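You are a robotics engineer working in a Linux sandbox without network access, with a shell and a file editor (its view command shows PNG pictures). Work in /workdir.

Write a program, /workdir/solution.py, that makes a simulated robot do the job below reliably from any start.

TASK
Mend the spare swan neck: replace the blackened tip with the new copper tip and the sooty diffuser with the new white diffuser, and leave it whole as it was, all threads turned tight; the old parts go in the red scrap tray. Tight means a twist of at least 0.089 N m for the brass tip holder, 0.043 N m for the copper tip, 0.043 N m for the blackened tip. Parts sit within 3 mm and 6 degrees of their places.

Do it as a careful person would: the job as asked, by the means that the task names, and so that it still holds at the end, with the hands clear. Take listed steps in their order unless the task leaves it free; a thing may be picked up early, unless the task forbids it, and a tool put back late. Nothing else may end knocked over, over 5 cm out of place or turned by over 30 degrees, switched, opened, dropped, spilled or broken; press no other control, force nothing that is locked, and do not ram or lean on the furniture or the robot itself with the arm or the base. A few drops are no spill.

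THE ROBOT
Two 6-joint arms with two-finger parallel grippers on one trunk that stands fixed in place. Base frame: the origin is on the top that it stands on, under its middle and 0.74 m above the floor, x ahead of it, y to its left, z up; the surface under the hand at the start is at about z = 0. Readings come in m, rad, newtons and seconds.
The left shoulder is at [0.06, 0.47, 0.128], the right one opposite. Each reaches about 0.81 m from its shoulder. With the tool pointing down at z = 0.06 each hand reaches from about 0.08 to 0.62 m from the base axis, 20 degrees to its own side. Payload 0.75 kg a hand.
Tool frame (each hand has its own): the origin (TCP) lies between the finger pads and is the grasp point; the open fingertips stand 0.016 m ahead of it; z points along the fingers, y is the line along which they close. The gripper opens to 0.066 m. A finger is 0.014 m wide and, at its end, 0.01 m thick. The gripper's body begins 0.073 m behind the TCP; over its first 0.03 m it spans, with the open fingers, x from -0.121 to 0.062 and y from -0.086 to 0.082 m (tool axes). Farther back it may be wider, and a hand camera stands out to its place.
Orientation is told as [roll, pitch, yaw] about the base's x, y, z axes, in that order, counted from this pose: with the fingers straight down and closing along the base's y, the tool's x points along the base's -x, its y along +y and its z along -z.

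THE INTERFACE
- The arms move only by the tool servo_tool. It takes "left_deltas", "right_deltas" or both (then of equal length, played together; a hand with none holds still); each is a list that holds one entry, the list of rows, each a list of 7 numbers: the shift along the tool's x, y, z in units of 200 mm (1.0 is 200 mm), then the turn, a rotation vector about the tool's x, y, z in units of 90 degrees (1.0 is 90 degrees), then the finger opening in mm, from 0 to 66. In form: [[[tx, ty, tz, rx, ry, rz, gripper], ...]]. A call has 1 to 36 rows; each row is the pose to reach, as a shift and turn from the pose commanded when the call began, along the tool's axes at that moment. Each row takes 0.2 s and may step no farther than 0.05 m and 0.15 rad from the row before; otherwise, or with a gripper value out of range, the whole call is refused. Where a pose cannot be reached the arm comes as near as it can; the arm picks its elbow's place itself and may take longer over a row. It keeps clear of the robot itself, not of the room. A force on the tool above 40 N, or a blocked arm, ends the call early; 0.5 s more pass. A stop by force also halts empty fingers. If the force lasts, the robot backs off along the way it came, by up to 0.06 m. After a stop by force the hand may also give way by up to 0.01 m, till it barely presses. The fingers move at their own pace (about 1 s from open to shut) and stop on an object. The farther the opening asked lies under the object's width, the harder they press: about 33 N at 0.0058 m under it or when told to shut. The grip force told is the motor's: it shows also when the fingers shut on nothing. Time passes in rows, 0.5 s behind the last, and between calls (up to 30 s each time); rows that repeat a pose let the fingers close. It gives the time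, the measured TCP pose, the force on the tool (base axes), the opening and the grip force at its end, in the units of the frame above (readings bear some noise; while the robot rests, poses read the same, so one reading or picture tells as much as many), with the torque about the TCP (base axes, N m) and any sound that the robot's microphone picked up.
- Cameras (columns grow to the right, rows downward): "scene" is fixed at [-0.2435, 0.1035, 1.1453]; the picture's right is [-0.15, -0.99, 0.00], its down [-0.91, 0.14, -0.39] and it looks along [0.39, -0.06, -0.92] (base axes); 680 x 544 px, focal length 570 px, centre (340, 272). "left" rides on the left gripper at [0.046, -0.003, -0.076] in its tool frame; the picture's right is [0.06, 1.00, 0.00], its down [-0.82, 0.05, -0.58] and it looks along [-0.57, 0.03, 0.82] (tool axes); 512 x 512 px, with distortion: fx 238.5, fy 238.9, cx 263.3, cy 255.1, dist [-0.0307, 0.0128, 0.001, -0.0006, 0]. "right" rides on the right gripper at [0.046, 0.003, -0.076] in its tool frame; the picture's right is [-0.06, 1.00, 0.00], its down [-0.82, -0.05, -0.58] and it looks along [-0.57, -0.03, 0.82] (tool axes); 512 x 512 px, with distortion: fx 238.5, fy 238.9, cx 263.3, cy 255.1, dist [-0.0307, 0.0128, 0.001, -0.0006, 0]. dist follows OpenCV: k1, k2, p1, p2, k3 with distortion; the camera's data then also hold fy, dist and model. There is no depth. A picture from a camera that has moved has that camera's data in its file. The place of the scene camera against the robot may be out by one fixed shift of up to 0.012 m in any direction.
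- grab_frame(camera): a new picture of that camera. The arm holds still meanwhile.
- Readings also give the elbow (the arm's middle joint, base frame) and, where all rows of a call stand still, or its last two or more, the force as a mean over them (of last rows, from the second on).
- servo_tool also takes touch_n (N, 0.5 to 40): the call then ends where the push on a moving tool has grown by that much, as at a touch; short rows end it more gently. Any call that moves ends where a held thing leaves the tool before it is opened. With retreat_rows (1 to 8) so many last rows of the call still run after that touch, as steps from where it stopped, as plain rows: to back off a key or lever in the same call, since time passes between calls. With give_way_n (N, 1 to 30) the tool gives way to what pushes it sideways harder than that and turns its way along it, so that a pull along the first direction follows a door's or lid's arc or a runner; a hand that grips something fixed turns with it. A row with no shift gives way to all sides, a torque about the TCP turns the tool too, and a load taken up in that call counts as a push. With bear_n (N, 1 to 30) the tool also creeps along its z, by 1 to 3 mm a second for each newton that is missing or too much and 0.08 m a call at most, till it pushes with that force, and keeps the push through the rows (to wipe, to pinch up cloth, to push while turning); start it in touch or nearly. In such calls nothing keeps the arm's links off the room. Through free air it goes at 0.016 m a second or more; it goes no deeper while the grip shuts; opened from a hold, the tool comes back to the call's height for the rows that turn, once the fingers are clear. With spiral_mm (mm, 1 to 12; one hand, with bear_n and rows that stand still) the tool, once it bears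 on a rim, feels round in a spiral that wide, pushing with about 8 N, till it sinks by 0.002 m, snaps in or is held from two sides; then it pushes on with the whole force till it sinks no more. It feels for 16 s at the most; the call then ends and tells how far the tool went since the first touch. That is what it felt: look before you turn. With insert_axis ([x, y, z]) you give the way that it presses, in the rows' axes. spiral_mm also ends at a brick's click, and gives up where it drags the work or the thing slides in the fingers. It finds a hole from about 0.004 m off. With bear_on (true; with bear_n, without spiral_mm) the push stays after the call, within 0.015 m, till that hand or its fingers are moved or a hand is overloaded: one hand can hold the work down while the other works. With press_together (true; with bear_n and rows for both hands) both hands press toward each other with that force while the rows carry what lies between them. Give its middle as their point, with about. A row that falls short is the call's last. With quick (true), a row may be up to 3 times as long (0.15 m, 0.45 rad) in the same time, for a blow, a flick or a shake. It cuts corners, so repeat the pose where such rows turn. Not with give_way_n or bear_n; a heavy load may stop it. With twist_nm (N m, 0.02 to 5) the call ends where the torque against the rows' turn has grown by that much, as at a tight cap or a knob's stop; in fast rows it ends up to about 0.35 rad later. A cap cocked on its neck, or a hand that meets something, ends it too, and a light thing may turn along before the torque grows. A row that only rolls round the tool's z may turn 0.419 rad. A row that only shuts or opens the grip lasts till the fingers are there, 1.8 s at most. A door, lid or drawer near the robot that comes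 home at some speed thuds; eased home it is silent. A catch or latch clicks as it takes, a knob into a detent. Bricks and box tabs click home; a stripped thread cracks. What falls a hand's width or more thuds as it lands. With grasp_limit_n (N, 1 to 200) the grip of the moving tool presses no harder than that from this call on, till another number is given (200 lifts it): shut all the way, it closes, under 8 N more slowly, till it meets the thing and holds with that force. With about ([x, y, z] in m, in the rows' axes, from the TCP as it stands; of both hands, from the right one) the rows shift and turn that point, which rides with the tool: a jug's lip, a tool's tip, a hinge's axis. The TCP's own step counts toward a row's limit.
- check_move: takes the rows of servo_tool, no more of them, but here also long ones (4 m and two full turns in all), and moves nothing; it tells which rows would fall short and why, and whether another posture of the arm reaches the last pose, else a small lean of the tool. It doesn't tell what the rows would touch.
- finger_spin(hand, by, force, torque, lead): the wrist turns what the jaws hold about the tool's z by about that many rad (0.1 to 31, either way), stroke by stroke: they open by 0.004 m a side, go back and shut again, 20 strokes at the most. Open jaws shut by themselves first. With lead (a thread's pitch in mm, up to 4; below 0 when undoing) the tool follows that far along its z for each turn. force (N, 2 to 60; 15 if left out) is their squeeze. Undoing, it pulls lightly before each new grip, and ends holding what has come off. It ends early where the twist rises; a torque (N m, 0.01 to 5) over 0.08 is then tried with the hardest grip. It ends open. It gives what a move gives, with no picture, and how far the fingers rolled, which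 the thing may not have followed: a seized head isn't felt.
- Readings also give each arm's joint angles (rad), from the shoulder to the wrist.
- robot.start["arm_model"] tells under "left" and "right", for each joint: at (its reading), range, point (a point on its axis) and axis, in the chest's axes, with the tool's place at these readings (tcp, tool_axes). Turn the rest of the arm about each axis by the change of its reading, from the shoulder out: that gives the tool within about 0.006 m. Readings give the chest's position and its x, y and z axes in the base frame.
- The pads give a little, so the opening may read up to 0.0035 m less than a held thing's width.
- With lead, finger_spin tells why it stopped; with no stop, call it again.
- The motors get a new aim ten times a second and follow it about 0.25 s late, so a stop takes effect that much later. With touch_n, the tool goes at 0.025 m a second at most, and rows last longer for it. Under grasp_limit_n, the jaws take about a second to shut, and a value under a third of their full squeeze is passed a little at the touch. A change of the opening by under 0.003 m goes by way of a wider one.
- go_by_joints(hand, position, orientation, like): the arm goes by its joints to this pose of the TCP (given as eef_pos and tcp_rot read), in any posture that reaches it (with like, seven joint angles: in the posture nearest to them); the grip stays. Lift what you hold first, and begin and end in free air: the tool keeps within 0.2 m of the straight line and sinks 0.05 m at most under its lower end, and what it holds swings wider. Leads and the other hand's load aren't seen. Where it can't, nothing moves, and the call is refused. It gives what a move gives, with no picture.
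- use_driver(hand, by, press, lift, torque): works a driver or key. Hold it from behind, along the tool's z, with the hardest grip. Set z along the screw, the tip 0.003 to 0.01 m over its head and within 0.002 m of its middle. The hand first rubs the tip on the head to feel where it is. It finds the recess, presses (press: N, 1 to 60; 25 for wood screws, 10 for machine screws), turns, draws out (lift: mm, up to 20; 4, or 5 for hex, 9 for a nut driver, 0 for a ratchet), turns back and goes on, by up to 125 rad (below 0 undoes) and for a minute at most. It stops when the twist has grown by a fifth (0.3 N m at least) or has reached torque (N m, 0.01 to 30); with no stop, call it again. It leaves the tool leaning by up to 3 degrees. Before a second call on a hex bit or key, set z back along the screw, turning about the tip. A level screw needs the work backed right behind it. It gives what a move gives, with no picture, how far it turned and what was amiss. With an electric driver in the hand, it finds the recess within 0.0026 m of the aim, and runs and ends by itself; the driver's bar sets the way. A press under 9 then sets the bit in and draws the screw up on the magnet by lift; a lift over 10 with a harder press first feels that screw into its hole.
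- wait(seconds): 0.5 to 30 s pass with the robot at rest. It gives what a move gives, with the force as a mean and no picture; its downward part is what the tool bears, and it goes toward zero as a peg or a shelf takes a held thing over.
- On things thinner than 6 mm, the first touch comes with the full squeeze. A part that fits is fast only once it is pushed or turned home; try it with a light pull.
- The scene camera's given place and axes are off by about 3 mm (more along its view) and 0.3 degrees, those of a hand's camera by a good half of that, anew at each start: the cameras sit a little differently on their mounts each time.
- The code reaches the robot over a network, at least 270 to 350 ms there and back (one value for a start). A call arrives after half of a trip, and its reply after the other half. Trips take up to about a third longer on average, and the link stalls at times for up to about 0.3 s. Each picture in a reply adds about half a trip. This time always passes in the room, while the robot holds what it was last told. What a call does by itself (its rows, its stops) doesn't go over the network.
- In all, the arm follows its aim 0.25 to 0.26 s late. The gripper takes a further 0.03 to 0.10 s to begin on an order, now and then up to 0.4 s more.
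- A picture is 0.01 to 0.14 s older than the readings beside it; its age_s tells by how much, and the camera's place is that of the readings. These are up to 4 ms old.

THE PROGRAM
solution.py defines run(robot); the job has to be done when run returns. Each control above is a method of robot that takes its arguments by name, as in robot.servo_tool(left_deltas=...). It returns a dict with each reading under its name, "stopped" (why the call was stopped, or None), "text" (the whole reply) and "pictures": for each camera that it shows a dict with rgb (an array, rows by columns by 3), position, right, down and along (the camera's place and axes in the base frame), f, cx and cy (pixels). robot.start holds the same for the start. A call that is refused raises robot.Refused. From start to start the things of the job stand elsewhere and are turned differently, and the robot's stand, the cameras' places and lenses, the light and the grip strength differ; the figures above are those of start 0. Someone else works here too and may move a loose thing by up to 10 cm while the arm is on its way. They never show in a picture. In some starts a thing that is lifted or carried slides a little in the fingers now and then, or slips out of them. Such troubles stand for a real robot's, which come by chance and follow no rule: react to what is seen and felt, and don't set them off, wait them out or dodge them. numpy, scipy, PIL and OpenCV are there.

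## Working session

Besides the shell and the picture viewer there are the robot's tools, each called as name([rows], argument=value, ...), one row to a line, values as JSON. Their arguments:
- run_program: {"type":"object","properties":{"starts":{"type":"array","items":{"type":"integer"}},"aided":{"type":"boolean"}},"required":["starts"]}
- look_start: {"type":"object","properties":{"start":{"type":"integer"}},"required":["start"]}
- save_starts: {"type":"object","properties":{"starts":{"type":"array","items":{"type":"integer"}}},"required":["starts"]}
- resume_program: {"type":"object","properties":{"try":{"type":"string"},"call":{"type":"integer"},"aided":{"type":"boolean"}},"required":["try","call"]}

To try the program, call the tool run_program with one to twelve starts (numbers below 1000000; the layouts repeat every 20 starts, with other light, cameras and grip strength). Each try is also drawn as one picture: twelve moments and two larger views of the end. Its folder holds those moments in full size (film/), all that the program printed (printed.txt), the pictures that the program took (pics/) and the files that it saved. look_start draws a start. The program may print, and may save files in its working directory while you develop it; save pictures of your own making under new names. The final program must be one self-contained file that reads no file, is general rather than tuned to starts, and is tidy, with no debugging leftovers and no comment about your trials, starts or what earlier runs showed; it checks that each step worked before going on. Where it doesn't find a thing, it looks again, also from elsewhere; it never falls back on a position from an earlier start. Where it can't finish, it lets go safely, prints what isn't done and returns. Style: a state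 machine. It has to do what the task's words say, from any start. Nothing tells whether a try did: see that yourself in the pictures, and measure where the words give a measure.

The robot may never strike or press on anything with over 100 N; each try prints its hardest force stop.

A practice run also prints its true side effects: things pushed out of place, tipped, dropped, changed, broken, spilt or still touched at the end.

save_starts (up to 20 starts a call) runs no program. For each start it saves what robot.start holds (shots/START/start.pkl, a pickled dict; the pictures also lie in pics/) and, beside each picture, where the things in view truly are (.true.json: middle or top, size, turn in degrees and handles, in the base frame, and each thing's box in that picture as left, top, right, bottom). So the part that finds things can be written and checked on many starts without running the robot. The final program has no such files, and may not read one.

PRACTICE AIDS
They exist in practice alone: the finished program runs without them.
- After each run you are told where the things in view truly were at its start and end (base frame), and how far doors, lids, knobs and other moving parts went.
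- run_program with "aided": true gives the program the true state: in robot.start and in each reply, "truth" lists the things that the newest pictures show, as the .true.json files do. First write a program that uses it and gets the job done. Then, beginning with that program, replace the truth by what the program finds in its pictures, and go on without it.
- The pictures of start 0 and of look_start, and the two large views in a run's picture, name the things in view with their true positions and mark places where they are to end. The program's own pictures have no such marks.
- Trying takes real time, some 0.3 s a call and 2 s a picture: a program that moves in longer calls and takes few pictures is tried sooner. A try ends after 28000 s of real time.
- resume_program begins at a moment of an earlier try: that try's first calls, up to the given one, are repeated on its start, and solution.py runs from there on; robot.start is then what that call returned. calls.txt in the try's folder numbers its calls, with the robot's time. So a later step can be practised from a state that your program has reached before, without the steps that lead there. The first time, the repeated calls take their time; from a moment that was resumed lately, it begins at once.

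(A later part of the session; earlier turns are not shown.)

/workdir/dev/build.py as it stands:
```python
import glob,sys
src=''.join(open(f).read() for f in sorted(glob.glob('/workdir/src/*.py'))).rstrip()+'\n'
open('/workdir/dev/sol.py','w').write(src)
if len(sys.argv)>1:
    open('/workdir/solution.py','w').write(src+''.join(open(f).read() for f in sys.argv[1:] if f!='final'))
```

```bash
cd /workdir && wc -l src/*.py dev/log.py dev/build.py && cat src/a_geometry.py src/b_shapes.py
```

```text
   82 src/a_geometry.py
  160 src/b_shapes.py
  205 src/c_view.py
   74 src/d_chain.py
  133 src/e_arm.py
   76 src/f_sight.py
   70 src/g_bench.py
  463 src/h_job.py
   61 dev/log.py
    5 dev/build.py
 1329 total
"""Mend the spare swan neck: a new diffuser and a new tip go in, the old ones into the scrap tray.

The right arm does all the work. It first calibrates itself on the neck's base plate and the spares
board, finds every part by fitting its outline to the hand camera's pictures, and then runs through
the states of `Job`. Lengths are in metres, angles in radians, poses are 4 x 4 matrices.
"""
import itertools

import cv2
import numpy as np
from scipy.spatial.transform import Rotation

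# ---------------------------------------------------------------------------------------- geometry

inv = np.linalg.inv
norm = np.linalg.norm
UP = np.array([0., 0., 1.])
FINGERS_DOWN = np.diag([-1., 1., -1.])


def pose(position=(0, 0, 0), rotation=None):
    matrix = np.eye(4)
    matrix[:3, 3] = position
    if rotation is not None:
        matrix[:3, :3] = rotation
    return matrix


def turn(vector):
    return cv2.Rodrigues(np.array(vector, float))[0]


def turn_between(start, end):
    """The rotation vector, in the outer axes, that takes one orientation to another."""
    return Rotation.from_matrix(end[:3, :3] @ start[:3, :3].T).as_rotvec()


def nudge(six):
    return pose(six[:3], turn(six[3:]))


def on_table(x, y, yaw=0.):
    return pose([x, y, 0], turn(UP * yaw))


def shifted(matrix, shift):
    return pose(matrix[:3, 3] + shift, matrix[:3, :3])


def apply(matrix, points):
    return np.asarray(points) @ matrix[:3, :3].T + matrix[:3, 3]


def unit(vectors):
    return vectors / (norm(vectors, axis=-1, keepdims=True) + 1e-12)


def squared_up(axes):
    left, _, right = np.linalg.svd(np.array(axes, float).T)
    return left @ right


def grid(*axes):
    return np.stack(np.meshgrid(*axes, indexing='ij'), -1).reshape(-1, len(axes))


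def span(half, step):
    return np.arange(-round(half / step), round(half / step) + 1) * step


def robust_fit(residuals, start, spread, mean=0., rounds=5, scale=.4):
    """Gauss-Newton with Cauchy weights on pixel residuals and a Gaussian prior on the unknowns."""
    x, spread = np.array(start, float), np.array(spread, float)
    for _ in range(rounds):
        errors = residuals(x)
        slopes = np.stack([residuals(x + step * 1e-4) - errors for step in np.diag(spread)], 1) * 1e4
        weights = 1 / (1 + (errors / scale) ** 2)
        normal = slopes.T @ (slopes * weights[:, None]) + np.eye(len(x))
        x -= spread * np.linalg.solve(normal, slopes.T @ (errors * weights) + (x - mean) / spread)
    return x


# ------------------------------------------------------------------------------------------ shapes
# A shape tells the edges that an eye at a given place sees: points, tangents and outward directions.
# `tint` is the mix of red, green and blue that rises from the shape to its surroundings, if one does.


class Box:
    def __init__(self, low, high, tint=None, colour=None):
        self.low, self.high, self.tint, self.colour = np.array(low), np.array(high), tint, colour
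        self.middle = np.r_[(self.low + self.high)[:2] / 2, self.high[2]]

    def distance(self, points):
        return np.maximum(self.low - points, points - self.high).max(-1)

    def edges(self, eye):
        found = []
        for along in range(3):
            a, b = (along + 1) % 3, (along + 2) % 3
            for sign_a, sign_b in grid([-1, 1], [-1, 1]):
                outward = np.eye(3)[a] * sign_a + np.eye(3)[b] * sign_b
                corner = np.where(outward > 0, self.high, self.low)
                facing = (eye - corner) * outward > 0
                if facing[a] != facing[b]:
                    steps = np.arange(.003, (self.high - self.low)[along] - .002, .0025)[:, None]
                    tangent = np.eye(3)[along]
                    found.append(np.broadcast_arrays(corner + steps * tangent, tangent, outward))
        return np.concatenate(found, 1)


class Lathe:
    """A turned shape about z. `profile` lists (radius, height) in mm, up the outside and down the
    bore; `rims` are the corners that show as edges and `walls` the stretches whose outline does."""
    tint = None

    def __init__(self, profile, rims, walls):
        self.profile, self.rims, self.walls = np.array(profile) / 1000, rims, walls
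        self.radius, self.top = self.profile.max(0)
        self.bounds = Box([-self.radius, -self.radius, 0], [self.radius, self.radius, self.top])
        self.body = np.r_[self.hoop(.6, .4 * self.top), self.hoop(.75, .75 * self.top)]

    def hoop(self, share, height):
        angles = np.linspace(0, 2 * np.pi, 12, endpoint=False)
        return share * self.radius * np.stack([np.cos(angles), np.sin(angles), 0 * angles], 1) + height * UP

    def edges(self, eye):
        found = []
        for radius, height in self.profile[list(self.rims)]:
            angles = np.linspace(0, 2 * np.pi, int(max(12, radius / .0002)), endpoint=False)
            radial = np.stack([np.cos(angles), np.sin(angles), 0 * angles], 1)
            found.append([radius * radial + height * UP, np.cross(UP, radial), radial])
        for wall in self.walls:
            (r0, z0), (r1, z1) = self.profile[wall:wall + 2]
            taper = (r1 - r0) / (z1 - z0)
            cosine = (r0 + taper * (eye[2] - z0)) / max(norm(eye[:2]), 1e-6)
            for side in (-1, 1) if abs(cosine) < .9 else ():
                angle = np.arctan2(eye[1], eye[0]) + side * np.arccos(cosine)
                radial = np.array([np.cos(angle), np.sin(angle), 0])
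                tangent = taper * radial + UP
                steps = np.arange(.001, z1 - z0, .002)[:, None]
                found.append(np.broadcast_arrays(r0 * radial + z0 * UP + steps * tangent, tangent, radial))
        found = np.concatenate(found, 1)
        return found[:, ~self.hides(found[0], eye)]

    def hides(self, points, eye, margin=-.0001):
        """Whether the line of sight to each point passes through the shape's material."""
        sight = points[:, None] + unit(eye - points)[:, None] * np.geomspace(.001, .2, 40)[:, None]
        radius, height = norm(sight[..., :2], axis=-1) - margin, sight[..., 2]
        inside = np.zeros(radius.shape, bool)
        for (r0, z0), (r1, z1) in zip(self.profile, np.roll(self.profile, -1, 0)):
            if z0 != z1:
                crossed = (height > z0) != (height > z1)
                inside ^= crossed & (radius < r0 + (height - z0) * (r1 - r0) / (z1 - z0))
        return inside.any(1)


class Stack:
    """Turned shapes on one axis, each with the height of its foot."""
    tint = None

    def __init__(self, *layers):
        self.layers = layers

    def edges(self, eye):
        found = []
        for shape, height in self.layers:
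            edges = shape.edges(eye - UP * height)
            edges[0] += UP * height
            hidden = np.zeros(edges.shape[1], bool)
            for other, level in self.layers:
                if other is not shape:
                    hidden |= other.hides(edges[0] - UP * level, eye - UP * level)
            found.append(edges[:, ~hidden])
        return np.concatenate(found, 1)


class Fingers:
    """The outline of both fingers as the hand camera sees it, in the tool frame."""
    tint = (1, 1, 1)
    corners = np.array([[15.6, 18.4, -18.], [9.45, 0., 17.25], [-.77, -.12, 16.95], [-17.7, 4.6, -29.25]]) / 1000

    def __init__(self, opening):
        self.sides = [(self.corners + [0, opening / 2, 0]) * [1, sign, 1] for sign in (-1, 1)]

    def edges(self, eye):
        found = []
        for side, sign in zip(self.sides, (-1, 1)):
            outwards = [[1, 0, 1], [0, -sign, 0], [0, -sign, 0]]
            for start, end, outward, count in zip(side, side[1:], outwards, (16, 8, 16)):
                steps = np.linspace(.15, .85, count)[:, None]
                found.append(np.broadcast_arrays(start + steps * (end - start), end - start, outward))
        return np.concatenate(found, 1)


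def is_blue(red, green, blue):
    return (blue > 1.3 * red) & (blue > 1.13 * green) & (blue > .17)


def is_wood(red, green, blue):
    return (red > 1.3 * blue) & (green > 1.15 * blue) & (green > .72 * red) & (red > .15)


def is_red(red, green, blue):
    return (red > 2 * green) & (green < 1.3 * blue) & (red > .2)


def is_copper(red, green, blue):
    return (red > 1.28 * green) & (green > 1.1 * blue) & (red > .18)


def is_brass(red, green, blue):
    return (red > 1.1 * green) & (green > 1.5 * blue)


def is_dark(red, green, blue):
    return red + green + blue < 1.35


def is_pale(red, green, blue):
    return (np.maximum(red, blue) < 1.25 * np.minimum(red, blue)) & (green > .45)


def is_steel(red, green, blue):
    return (np.maximum(red, blue) < 1.4 * np.minimum(red, blue)) & (green < .9)


PLATE = Box([-.095, -.055, .004], [.055, .055, .0195], (2, 0, -1), is_blue)
BOARD = Box([-.0606, -.0407, .003], [.0606, .0407, .019], (-1, 0, 1.7), is_wood)
TRAY = Box([-.065, -.05, 0], [.065, .05, .028], (-.25, 1, 0), is_red)
ABOVE_PLATE = np.r_[grid([-.075, -.0625, -.05], [-.012, 0, .012], [.04, .055]),
                    grid([-.03, -.015], [0], [.045]), grid([0], [0], np.arange(.08, .15, .01))]

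CLAMP = Box([-.11, -.028, 0], [-.035, .028, .062])
TUBE = Box([-.045, -.014, 0], [.014, .014, .128])

NECK = Lathe([(13.5, 103), (13.5, 112), (10.8, 112), (10.8, 128), (4, 128), (4, 149), (3.3, 150), (0, 150), (0, 103)],
             rims=(0, 1, 2, 3, 6), walls=(0, 2, 4))
DIFFUSER = Lathe([(9.8, 0), (9.8, 16), (4.6, 16), (4.6, 0)], rims=(0, 1, 2), walls=(0,))
HOLDER = Lathe([(6.9, 0), (6.9, 8), (8, 8), (8, 18), (6.9, 18), (6.9, 26), (3.5, 26), (3.5, 0)],
               rims=(0, 5, 6), walls=(0, 4))
TIP = Lathe([(3, 0), (3, 6), (4.9, 6), (4.9, 25), (3.2, 30), (0, 30), (0, 0)], rims=(2, 4), walls=(0, 2, 3))
SHROUD = Lathe([(13.7, 0), (13.8, 59), (10.95, 84), (8.3, 84), (11, 59), (11, 0)], rims=(0, 2, 3), walls=(0, 1))
```

```bash
cd /workdir && cat src/c_view.py src/d_chain.py
```

```text
# ---------------------------------------------------------------------------------------- pictures

TILE = .05


def sample(image, pixels):
    flat = np.asarray(pixels, np.float32).reshape(-1, 2)
    padded = np.resize(flat, (-(-len(flat) // 256), 256, 2))
    values = cv2.remap(image, padded, None, cv2.INTER_LINEAR)
    return values.reshape(-1, *image.shape[2:])[:len(flat)].reshape(pixels.shape[:-1] + image.shape[2:])


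def camera_pose(picture):
    return pose(picture['position'], squared_up([picture['right'], picture['down'], picture['along']]))


class View:
    """One picture. Its methods take `eye`, the camera's pose in the frame of what is looked at."""

    def __init__(self, picture, joints, opening):
        self.joints, self.fingers = joints, Fingers(opening)
        self.tool = self.camera = None
        self.focal = np.array([picture['f'], picture.get('fy', picture['f'])])
        self.centre = np.array([picture['cx'], picture['cy']])
        self.lens = np.array(picture.get('dist', np.zeros(5)), float)
        rgb = picture['rgb'].astype(np.float32) + 2
        grey = rgb.mean(2)
        plain = (grey > np.percentile(grey, 65)) & (rgb.max(2) < np.minimum(1.35 * rgb.min(2), 253))
        self.rgb = rgb / np.median(rgb[plain] if plain.any() else rgb.reshape(-1, 3), 0)
        self.smooth = cv2.GaussianBlur(self.rgb, (0, 0), .8)
        self.clear = np.zeros(grey.shape, np.float32)
        self.clear[4:-4, 4:-4] = 1

    def eye(self, place):
        return inv(place) @ self.camera

    def cover(self, corners):
        """Leaves a polygon of the picture out of account."""
        covered = cv2.fillPoly(np.zeros(self.clear.shape, np.uint8), [corners.round().astype(np.int32)], 1)
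        self.clear[cv2.dilate(covered, np.ones((7, 7))) > 0] = 0

    def cover_fingers(self, mount):
        for side, sign in zip(self.fingers.sides, (-1, 1)):
            outer, tip, heel, inner = self.project(mount, side)
            far = [self.centre[0] + sign * 2000, 900]
            self.cover(np.array([4 * outer - 3 * tip, tip, heel, 4 * inner - 3 * heel, far]))

    def cover_shape(self, eye, shape):
        pixels = self.project(eye, np.r_[shape.hoop(1, 0), shape.hoop(1, shape.top)])
        self.cover(cv2.convexHull(np.float32(pixels))[:, 0])

    def mask(self, colour):
        return colour(*np.moveaxis(self.smooth, -1, 0)).astype(np.float32) * self.clear

    def project(self, eye, points):
        local = (points - eye[:3, 3]) @ eye[:3, :3]
        x, y = np.moveaxis(local[..., :2] / np.maximum(local[..., 2:], 1e-3), -1, 0).clip(-2, 2)
        k1, k2, p1, p2, k3 = self.lens
        r = x * x + y * y
        bulge = 1 + r * (k1 + r * (k2 + r * k3))
        bent = [x * bulge + 2 * p1 * x * y + p2 * (r + 2 * x * x),
                y * bulge + 2 * p2 * x * y + p1 * (r + 2 * y * y)]
        return np.stack(bent, -1) * self.focal + self.centre

    def on_level(self, eye, pixels, height):
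        """Where the sight lines through these pixels meet a level plane."""
        plain = ((np.reshape(pixels, (-1, 1, 2)) - self.centre) / self.focal).astype(float)
        plain = cv2.undistortPoints(plain, np.eye(3), self.lens)[:, 0]
        rays = np.c_[plain, np.ones(len(plain))] @ eye[:3, :3].T
        return eye[:3, 3] + rays * (height - eye[2, 3]) / np.minimum(rays[:, 2:], -1e-3)

    def outline(self, eye, shape):
        """The shape's edge points with their pixels and their outward normals in the picture."""
        points, tangents, outward = shape.edges(eye[:3, 3])
        pixels = self.project(eye, points)
        normals = unit(self.project(eye, points + 1e-4 * unit(tangents)) - pixels)[:, ::-1] * [1, -1]
        outward = self.project(eye, points + 1e-4 * outward) - pixels
        return points, pixels, normals * np.where((normals * outward).sum(1) < 0, -1, 1)[:, None]

    def step(self, inner, outer, tint):
        """How strongly two colours differ, in the way that this tint asks for."""
        if tint is None:
            return norm(outer - inner, axis=-1) / (norm(outer + inner, axis=-1) / 2 + .3)
        return (outer - inner) @ unit(np.array(tint, np.float32))

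    def support(self, eye, shape, shifts, blur=1.):
        """For each shift of the shape, how well its edges lie on edges of the picture (0 to 1)."""
        points, _, normals = self.outline(eye, shape)
        pixels = self.project(eye, points + shifts[:, None])
        image = cv2.GaussianBlur(self.rgb, (0, 0), .7 * blur)
        inner, outer = (sample(image, pixels + normals * side * blur) for side in (-1, 1))
        strength = self.step(inner, outer, shape.tint).clip(0)
        strength = strength / (strength + .12)
        if isinstance(shape, Fingers):
            return strength.mean(1)
        seen = sample(self.clear, pixels)
        return (strength * seen).sum(1) / np.maximum(seen.sum(1), .6 * len(points))

    def match(self, eye, shape, reach):
        """Pairs the shape's edge points with the nearest strong edges within `reach` pixels."""
        points, pixels, normals = self.outline(eye, shape)
        offsets = span(reach + 2.5, .5)
        lines = sample(self.rgb, pixels[:, None] + normals[:, None] * offsets[:, None])
        rises = self.step(lines[:, 3:-7], lines[:, 7:-3], shape.tint)
        best = (rises * (1 - .3 * (offsets[5:-5] / reach) ** 2)).argmax(1)
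        rows = np.arange(len(points))
        window = lines[rows[:, None], best[:, None] + np.arange(1, 10)]
        contrast = window[:, 6] - window[:, 2] if shape.tint is None else np.array([shape.tint])
        slope = (np.diff(window, axis=1) * contrast[:, None]).sum(2).clip(0) ** 2
        offset = offsets[best + 5] + slope @ np.arange(-1.75, 2, .5) / (slope.sum(1) + 1e-12)
        found = pixels + normals * offset[:, None]
        seen = (sample(self.clear, pixels) > .9) | isinstance(shape, Fingers)
        good = seen & (rises[rows, best] > .05)
        return Match(self, points[good], found[good], normals[good], max(seen.sum(), len(points) / 2, 1))


class Match:
    """Edge points of a shape, paired with edges in a picture."""

    def __init__(self, view, points, pixels, normals, sought):
        self.view, self.points, self.pixels, self.normals, self.sought = view, points, pixels, normals, sought

    def errors(self, eye):
        return ((self.view.project(eye, self.points) - self.pixels) * self.normals).sum(1)

    def share(self, eye):
        """The share of the sought edge points that lie on an edge."""
        return (abs(self.errors(eye)) < .8).sum() / self.sought


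def fit(views, shape, place, spread, reaches=(3, 2, 1.5), start=np.zeros(6)):
    """Moves a shape, by about `spread` at most, till its outline fits. Gives its pose and its matches."""
    x = start
    for reach in reaches:
        matches = [view.match(view.eye(place @ nudge(x)), shape, reach) for view in views]
        x = robust_fit(lambda y: np.concatenate([match.errors(match.view.eye(place @ nudge(y))) for match in matches]),
                       x, np.add(spread, 1e-6), rounds=3, scale=reach / 5)
    return place @ nudge(x), matches


def locate(views, shape, place, reach, tilt=0.):
    """Searches a box round a place for a shape. Gives its pose and the share of its edges that show there."""
    nearest = min(norm(view.eye(place)[:3, 3] - shape.top * UP) for view in views)
    shifts = grid(*[span(half, 1.3 * nearest / views[0].focal[0]) for half in reach])
    scores = sum(view.support(view.eye(place), shape, shifts, 1.3) for view in views)
    spread = np.r_[np.divide(reach, 2), tilt, tilt, 0]
    place, matches = fit(views, shape, place, spread, start=np.r_[shifts[scores.argmax()], 0, 0, 0])
    return place, np.mean([match.share(match.view.eye(place)) for match in matches])


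def scan(view, shape, colour, tiles):
    """Searches the table, a tile round each of these poses. Gives the likeliest pose and its share of edges."""
    mask, square, candidates = view.mask(colour), grid(*[span(TILE / 2, .002)] * 2, [0]), []
    for tile in tiles:
        eye, shifts = view.eye(tile), square @ tile[:3, :3]
        coloured = sample(mask, view.project(eye, shifts[:, None] + shape.body)).mean(1)
        shifts, coloured = shifts[coloured > .3], coloured[coloured > .3]
        if len(shifts):
            scores = coloured * view.support(eye, shape, shifts, 1.3)
            candidates.append((scores.max(), tile @ pose(shifts[scores.argmax()])))
    candidates.sort(key=lambda candidate: -candidate[0])
    found = [locate([view], shape, place, (.003, .003, .002)) for _, place in candidates[:4]]
    return max(found, key=lambda result: result[1], default=(None, 0.))


def box_candidates(view, box, around, reach, count=3):
    """The likeliest poses of a box on the table within `reach` of a place, from its colour."""
    cell, rim = .004, 27
    steps = span(reach + rim * cell, cell)
    cells = (grid(steps, steps, [box.middle[2]]) + around).reshape(len(steps), -1, 3)
    coloured = sample(view.mask(box.colour), view.project(view.camera, cells))
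    cells = cells[rim:-rim, rim:-rim]
    offsets, half = grid(*[span(rim * cell, cell)] * 2, [0]), (box.high - box.low) / 2
    yaws, scores = np.radians(np.arange(0, 180, 6)), []
    for yaw in yaws:
        beyond = (abs(offsets @ turn(UP * yaw)) - half)[:, :2].max(1).reshape(2 * rim + 1, -1)
        inside, border = beyond < 0, (beyond > .003) & (beyond < .015)
        kernel = np.float32(inside / inside.sum() - border / border.sum())
        scores.append(cv2.matchTemplate(coloured, kernel, cv2.TM_CCORR))
    scores, found = np.array(scores), []
    while len(found) < count and scores.max() > .3:
        yaw, row, column = np.unravel_index(scores.argmax(), scores.shape)
        found.append(pose(cells[row, column], turn(UP * yaws[yaw])) @ pose(-box.middle))
        scores[:, norm(cells - cells[row, column], axis=-1) < .06] = 0
    return found


def half_turned(box, place):
    return place @ pose(2 * box.middle * [1, 1, 0], turn(UP * np.pi))


def spot_box(view, box, around, reach, tilt=0.):
    """The pose of a box in one picture, or None. `tilt` allows for a camera whose pose is only roughly known."""
    best, most = None, .5
    for place in box_candidates(view, box, around, reach):
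        place, (match,) = fit([view], box, place, [.02, .02, tilt / 8, tilt, tilt, .2], (7, 5, 3, 2))
        if match.share(view.eye(place)) > most:
            best, most = place, match.share(view.eye(place))
    if box is PLATE and best is not None:
        blue = view.mask(is_blue)
        ways = best, half_turned(box, best)
        return min(ways, key=lambda way: sample(blue, view.project(view.eye(way), ABOVE_PLATE)).mean())
    return best


# --------------------------------------------------------------------------------------------- arm

JOINTS = [0, 1, 3, 4, 5, 6]
ROLL = np.eye(6)[5]
BENDING = [-.026, .017]


class Chain:
    """The right arm's kinematics, and how the true tool lies against the one that the motors read."""

    def __init__(self, start):
        model, chest = start['arm_model']['right'], np.array(start['chest position'])
        self.home = np.array(model['at'])[JOINTS]
        self.points = np.array(model['point'])[JOINTS] + chest
        self.axes = unit(np.array(model['axis'])[JOINTS])
        self.tool = pose(model['tcp'] + chest, squared_up(model['tool_axes']))
        self.shoulder = self.points[1]
        self.errors = np.zeros(8)  # six joint offsets, then how shoulder and elbow bend under the arm's weight

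    def links(self, joints):
        """The tool's pose, and a point and the axis of each joint."""
        moved, points, axes = np.eye(4), [], []
        for point, axis, angle in zip(self.points, self.axes, joints - self.home):
            points.append(apply(moved, point))
            axes.append(moved[:3, :3] @ axis)
            rotation = turn(axis * angle)
            moved = moved @ pose(point - rotation @ point, rotation)
        return moved @ self.tool, np.array(points), np.array(axes)

    def forward(self, joints):
        return self.links(joints)[0]

    def solve(self, target, joints):
        for _ in range(30):
            tool, points, axes = self.links(joints)
            slopes = np.r_[np.cross(axes, tool[:3, 3] - points).T, axes.T]
            step = np.linalg.solve(slopes, np.r_[target[:3, 3] - tool[:3, 3], turn_between(tool, target)])
            joints = joints + step / max(1, abs(step).max() / .4)
            if abs(step).max() < 1e-6:
                break
        return joints

    def levers(self, joints):
        """How far upper arm, forearm and hand each reach out, seen from above."""
        tool, points, axes = self.links(joints)
        return np.diff([points[1], points[2], points[4], tool[:3, 3]], axis=0) @ np.cross(axes[1], UP)

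    def bend(self, joints, errors):
        upper, fore, _ = self.levers(joints)
        return errors[:6] + [0, errors[6] * (upper + fore), errors[7] * fore, 0, 0, 0]

    def true_pose(self, joints, errors=None):
        return self.forward(joints + self.bend(joints, self.errors if errors is None else errors))

    def joints_for(self, target, near):
        """The joint readings at which the true tool is at the target."""
        true = self.solve(target, near)
        return true - self.bend(true - self.bend(true, self.errors), self.errors)

    def lag(self, joints):
        """How far the soft joints sag below their command, and how far friction holds them back."""
        levers = self.levers(joints)
        sag = np.array([0, levers @ [.063, .047, .018], levers @ [0, .021, .008], 0, levers[2] * .025, 0])
        return sag, np.array([.004, .018 + .85 * abs(sag[1]), .015, .004, .008, .005]) / 2


def read_pose(reply):
    return pose(reply['right_eef_pos'], Rotation.from_euler('xyz', reply['right_tcp_rot']).as_matrix() @ FINGERS_DOWN)


def read_joints(chain, reply):
    return chain.solve(read_pose(reply), np.array(reply['right_joint angles'])[JOINTS])
```

```bash
cd /workdir && cat src/e_arm.py src/f_sight.py src/g_bench.py
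```

```text
class Trouble(Exception):
    """A step has not worked."""


class Slipped(Trouble):
    """The part has left the fingers."""


class Arm:
    """The right arm. Its targets are joint readings; `stance` gives them for a true pose of the tool."""

    def __init__(self, robot):
        self.robot, self.reply, self.chain = robot, robot.start, Chain(robot.start)
        self.opening = 66.
        self.command = None  # the joints last commanded, unknown after a stop
        self.least_width = 0.  # fingers that read less than this have lost their part

    @property
    def joints(self):
        return read_joints(self.chain, self.reply)

    @property
    def tool(self):
        return self.chain.true_pose(self.joints)

    @property
    def width(self):
        return self.reply['right_width']

    def azimuth(self, point):
        return np.arctan2(*(point - self.chain.shoulder)[1::-1])

    def stance(self, point, roll=0., lean=0., held=(0, 0, 0)):
        """Puts `held`, a point of the tool frame, at `point`. The fingers point down, rolled clockwise
        out of the arm's plane and leaning forward, away from the camera."""
        azimuth = self.azimuth(point)
        rotation = turn(UP * (azimuth - roll)) @ turn([0, -lean, 0]) @ FINGERS_DOWN
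        target = pose(point - rotation @ held, rotation)
        return self.chain.joints_for(target, np.array([azimuth, .2, 1.4, 0, 1.5, roll]))

    def offset(self, joints, shift):
        return self.chain.joints_for(shifted(self.chain.true_pose(joints), shift), joints)

    def line(self, start, end, step):
        """Joints along a straight line of the tool, in steps that one row can take."""
        joints = np.r_[start[:5], 0]
        first, last = self.chain.forward(joints), self.chain.forward(np.r_[end[:5], 0])
        shift, swing, roll = last[:3, 3] - first[:3, 3], turn_between(first, last), end[5] - start[5]
        count = int(np.ceil(max(1, norm(shift) / step, (norm(swing) + abs(roll)) / .11)))
        path = []
        for share in np.arange(1, count + 1) / count:
            joints = self.chain.solve(pose(first[:3, 3] + share * shift, turn(share * swing) @ first[:3, :3]), joints)
            path.append(joints + ROLL * (start[5] + share * roll))
        return path

    def rows(self, path):
        if self.command is None:
            self.relax()
        origin = inv(self.chain.forward(self.command))
        moves = [origin @ self.chain.forward(joints) for joints in path]
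        return [[np.r_[move[:3, 3] / .2, turn_between(np.eye(3), move) / (np.pi / 2), self.opening].tolist()
                 for move in moves]]

    def reaches(self, *targets):
        """Whether the arm can go through these targets without meeting the robot or the end of a joint."""
        path, start = [], self.joints
        for target in targets:
            path += self.line(start, target, .03)
            start = target
        commands = [joints - self.chain.lag(joints)[0] for joints in path[::-1][::len(path) // 30 + 1][::-1]]
        return 'every row is in reach' in self.robot.check_move(right_deltas=self.rows(commands))['text']

    def relax(self):
        """Commands the pose that the arm is in, so that it presses on nothing."""
        command = self.joints - self.chain.lag(self.joints)[0]
        tool = self.chain.forward(command)
        self.reply = self.robot.go_by_joints(
            hand='right', position=tool[:3, 3].tolist(), like=np.insert(command, 2, 0).tolist(),
            orientation=Rotation.from_matrix(tool[:3, :3] @ FINGERS_DOWN).as_euler('xyz').tolist())
        self.command = command

    def play(self, path, **limits):
        """Sends these commands, and tells whether they ran to their end."""
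        for first in range(0, len(path), 36):
            part = path[first:first + 36]
            self.reply = self.robot.servo_tool(right_deltas=self.rows(part), **limits)
            stop, short = self.reply['stopped'], 'out of reach' in self.reply['text']
            self.command = None if stop or short else part[-1]
            if self.least_width and (self.width < self.least_width or 'left the tool' in (stop or '')):
                raise Slipped('the part has slipped out of the fingers')
            if short or stop and not limits:
                raise Trouble(f'the arm was held up ({stop or "out of reach"})')
            if stop:
                return False
        return True

    def fingers(self, opening):
        """Opens the fingers to so many metres; 0 grips with the whole force."""
        self.opening, self.least_width = opening * 1000, 0.
        self.reply = self.robot.servo_tool(right_deltas=[[[0.] * 6 + [self.opening]] * 2])
        if self.reply['stopped']:
            self.command = None

    def glide(self, target, step=.03, **limits):
        """Goes straight to a target, leading each joint by its sag and its friction."""
        previous, sense, path = self.joints, np.zeros(6), []
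        for joints in self.line(previous, target, step):
            sense, previous = np.clip(sense + (joints - previous) / .002, -1, 1), joints
            sag, friction = self.chain.lag(joints)
            path.append(joints - sag + sense * friction)
        return self.play(path if limits else path + [path[-1]] * 2 + [target - sag], **limits)

    def settle(self, target, step=.01):
        """Repeats a glide till the tool rests within a fraction of a millimetre of the target."""
        for attempt in range(12):
            self.glide(target, step)
            miss = self.tool[:3, 3] - self.chain.true_pose(target)[:3, 3]
            if norm(miss * [1, 1, .6]) < .0006 + .00005 * attempt:
                return
        raise Trouble('the hand does not come to its place')

    def rise(self, height, step=.01):
        self.glide(self.offset(self.joints, UP * height), step)

    def roll(self, angle, rise=0., rate=.14, **limits):
        """Turns the tool clockwise about its own axis, which stays where it was commanded."""
        if self.command is None:
            self.relax()
        change = self.offset(self.command, UP * rise) - self.command + ROLL * angle
        count = int(np.ceil(max(1, abs(angle) / rate)))
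        return self.play([self.command + change * (row + 1) / count for row in range(count)], **limits)


# ------------------------------------------------------------------------------------------- sight


class Sight:
    """The right hand's camera, and the calibration that its pictures give."""

    def __init__(self, arm):
        self.arm = arm
        self.mount = inv(read_pose(arm.reply)) @ camera_pose(arm.reply['pictures']['right'])

    def aim(self, view):
        view.tool = self.arm.chain.true_pose(view.joints)
        view.camera = view.tool @ self.mount

    def look(self):
        view = View(self.arm.robot.grab_frame(camera='right')['pictures']['right'], self.arm.joints, self.arm.width)
        view.cover_fingers(self.mount)
        self.aim(view)
        return view

    def find_mount(self, views):
        """Finds the camera's place on the tool from where the fingers show."""
        shifts = grid(*[span(.006, .00075)] * 3)
        scores = sum(view.support(self.mount, view.fingers, shifts, 2) for view in views)
        given, x = self.mount, np.r_[-shifts[scores.argmax()] @ self.mount[:3, :3], 0, 0, 0]
        for reach in (4, 3, 2):
            matches = [view.match(given @ nudge(x), view.fingers, reach) for view in views]
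            x = robust_fit(lambda y: np.concatenate([match.errors(given @ nudge(y)) for match in matches]),
                           x, [.007] * 3 + [.005] * 3)
        self.mount = given @ nudge(x)

    def calibrate(self, views, neck, board):
        """Fits the arm's errors, the camera's mount and the poses of neck and board to these views."""
        chain, mount, shapes = self.arm.chain, self.mount, (PLATE, BOARD, Stack((NECK, 0), (SHROUD, .112)))
        places, pairs = [], []
        for index, (box, rough) in enumerate(((PLATE, neck), (BOARD, board))):
            spots = [(view, spot_box(view, box, rough[:3, 3] * [1, 1, 0], .09, tilt=.1)) for view in views]
            spots = [(view, place) for view, place in spots if place is not None]
            if len(spots) < 4:
                raise Trouble('the neck or the board shows in too few pictures')
            way = max((place[:3, 0] for _, place in spots), key=lambda x: sum(x @ place[:3, 0] for _, place in spots))
            spots = [(view, place if place[:3, 0] @ way > 0 else half_turned(box, place)) for view, place in spots]
            pairs += [(index, view.match(view.eye(place), box, 2)) for view, place in spots]
            places.append(on_table(*np.median([place[:2, 3] for _, place in spots], 0), np.arctan2(way[1], way[0])))
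        fingers = [view.match(mount, view.fingers, 2) for view in views]

        def unpack(x):
            plate, spares = (place @ nudge(np.insert(y, 3, [0, 0])) for place, y in zip(places, x[14:].reshape(2, 4)))
            cameras = {view: chain.true_pose(view.joints, x[:8]) @ mount @ nudge(x[8:14]) for view in views}
            return (plate, spares, plate), cameras

        def residuals(x):
            poses, cameras = unpack(x)
            return np.concatenate([match.errors(inv(poses[index]) @ cameras[match.view]) for index, match in pairs]
                                  + [match.errors(mount @ nudge(x[8:14])) for match in fingers])

        spread = [.02] + [.15] * 5 + [.003] * 2 + [.006] * 3 + [.009] * 3 + [.15, .15, .01, .6] * 2
        x = usual = np.r_[np.zeros(6), BENDING, np.zeros(14)]
        for scale in (20, 2):
            x = robust_fit(residuals, x, spread, usual, rounds=3, scale=scale)
        for reach in (4, 3, 2):
            poses, cameras = unpack(x)
            pairs = [(index, view.match(inv(poses[index]) @ cameras[view], shape, reach))
                     for view in views for index, shape in enumerate(shapes)]
            x = robust_fit(residuals, x, spread, usual, rounds=2, scale=reach / 5)
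        poses, cameras = unpack(x)
        for index in range(len(shapes)):
            shares = [match.share(inv(poses[index]) @ cameras[match.view]) for shape, match in pairs if shape == index]
            if np.greater(shares, .4).sum() < 5:
                raise Trouble('the pictures of neck and board do not agree')
        chain.errors, self.mount = x[:8], mount @ nudge(x[8:14])
        for view in views:
            self.aim(view)
        return poses[:2]


# ------------------------------------------------------------------------------------------- bench

ON_NECK, LOOSE, HELD, SCRAPPED = 'on the neck', 'loose', 'in the hand', 'in the tray'
FULL_TURN = 2 * np.pi


class Part:
    """`seat` is the height of its foot on the neck and `entry` the height at which the foot first meets
    its mate. `grip` is the height of the TCP over the foot, `width` what the fingers read on it, and
    `twist` the torque that it is turned to."""

    def __init__(self, name, shape, colour, site, seat, entry, grip, width, pitch=0., twist=0.):
        self.name, self.shape, self.colour, self.site = name, shape, colour, site
        self.seat, self.entry, self.grip, self.width = seat, entry, grip, width
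        self.pitch, self.twist = pitch, twist
        self.place = None  # the pose of its foot: in the base frame, or in the tool frame while it is held


def hand_points(opening):
    """Points on the gripper's surface in the tool frame, and the room that each should have."""
    back, across, out, side = grid(np.arange(0, .09, .005), [-1, 0, 1], [0, 1], [-1, 1]).T
    fingers = np.c_[across * (.007 + .22 * back), side * (opening / 2 + out * (.01 + .45 * back)), .016 - back]
    body = grid(np.linspace(-.121, .075, 15), np.linspace(-.086, .086, 13), [-.073, -.11, -.15])
    return np.r_[fingers, body], np.r_[.0015 + .08 * back, np.full(len(body), .01)]


class Bench:
    """What is known of the things on the table."""

    def __init__(self):
        tip = dict(seat=.164, entry=.168, grip=.025, width=.0085, pitch=.001, twist=.085)
        diffuser = dict(seat=.128, entry=.15, grip=.019, width=.0182)
        self.old_diffuser = Part('sooty diffuser', DIFFUSER, is_dark, ON_NECK, **diffuser)
        self.new_diffuser = Part('white diffuser', DIFFUSER, is_pale, LOOSE, **diffuser)
        self.holder = Part('tip holder', HOLDER, is_brass, ON_NECK, .144, .149, .023, .0136, .00125, .165)
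        self.old_tip = Part('blackened tip', TIP, is_dark, ON_NECK, **tip)
        self.new_tip = Part('copper tip', TIP, is_copper, LOOSE, **tip)
        self.shroud = Part('shroud', SHROUD, is_steel, ON_NECK, .112, .144, .053, .0266)
        self.parts = self.old_diffuser, self.new_diffuser, self.holder, self.old_tip, self.new_tip, self.shroud
        self.neck = self.board = self.tray = None

    def seat(self, part):
        """A part's pose on the neck. The holder's flats face along its y."""
        return self.neck @ pose(UP * part.seat, turn(UP * np.pi / 2))

    def stack(self, without=None):
        parts = [part for part in self.parts if part.site == ON_NECK and part is not without]
        if self.shroud in parts:
            parts = [self.shroud]
        return Stack((NECK, 0), *[(part.shape, part.seat) for part in parts])

    def summit(self):
        return self.neck[2, 3] + max(shape.top + height for shape, height in self.stack().layers)

    def distance(self, points, without=None):
        """How far each point is from the nearest thing on the table."""
        boxes = [(PLATE, self.neck), (CLAMP, self.neck), (TUBE, self.neck), (NECK.bounds, self.neck),
                 (BOARD, self.board), (TRAY, self.tray)]
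        for part in self.parts:
            if part is not without and part.site in (ON_NECK, LOOSE):
                boxes.append((part.shape.bounds, self.seat(part) if part.site == ON_NECK else part.place))
        return np.min([box.distance(apply(inv(place), points)) for box, place in boxes if place is not None], 0)

    def room(self, tool, opening, without=None):
        """How much room the hand has to spare in this pose."""
        points, needed = hand_points(opening)
        points = apply(tool, points)
        return (np.minimum(self.distance(points, without), points[:, 2] - self.board[2, 3]) - needed).min()
```

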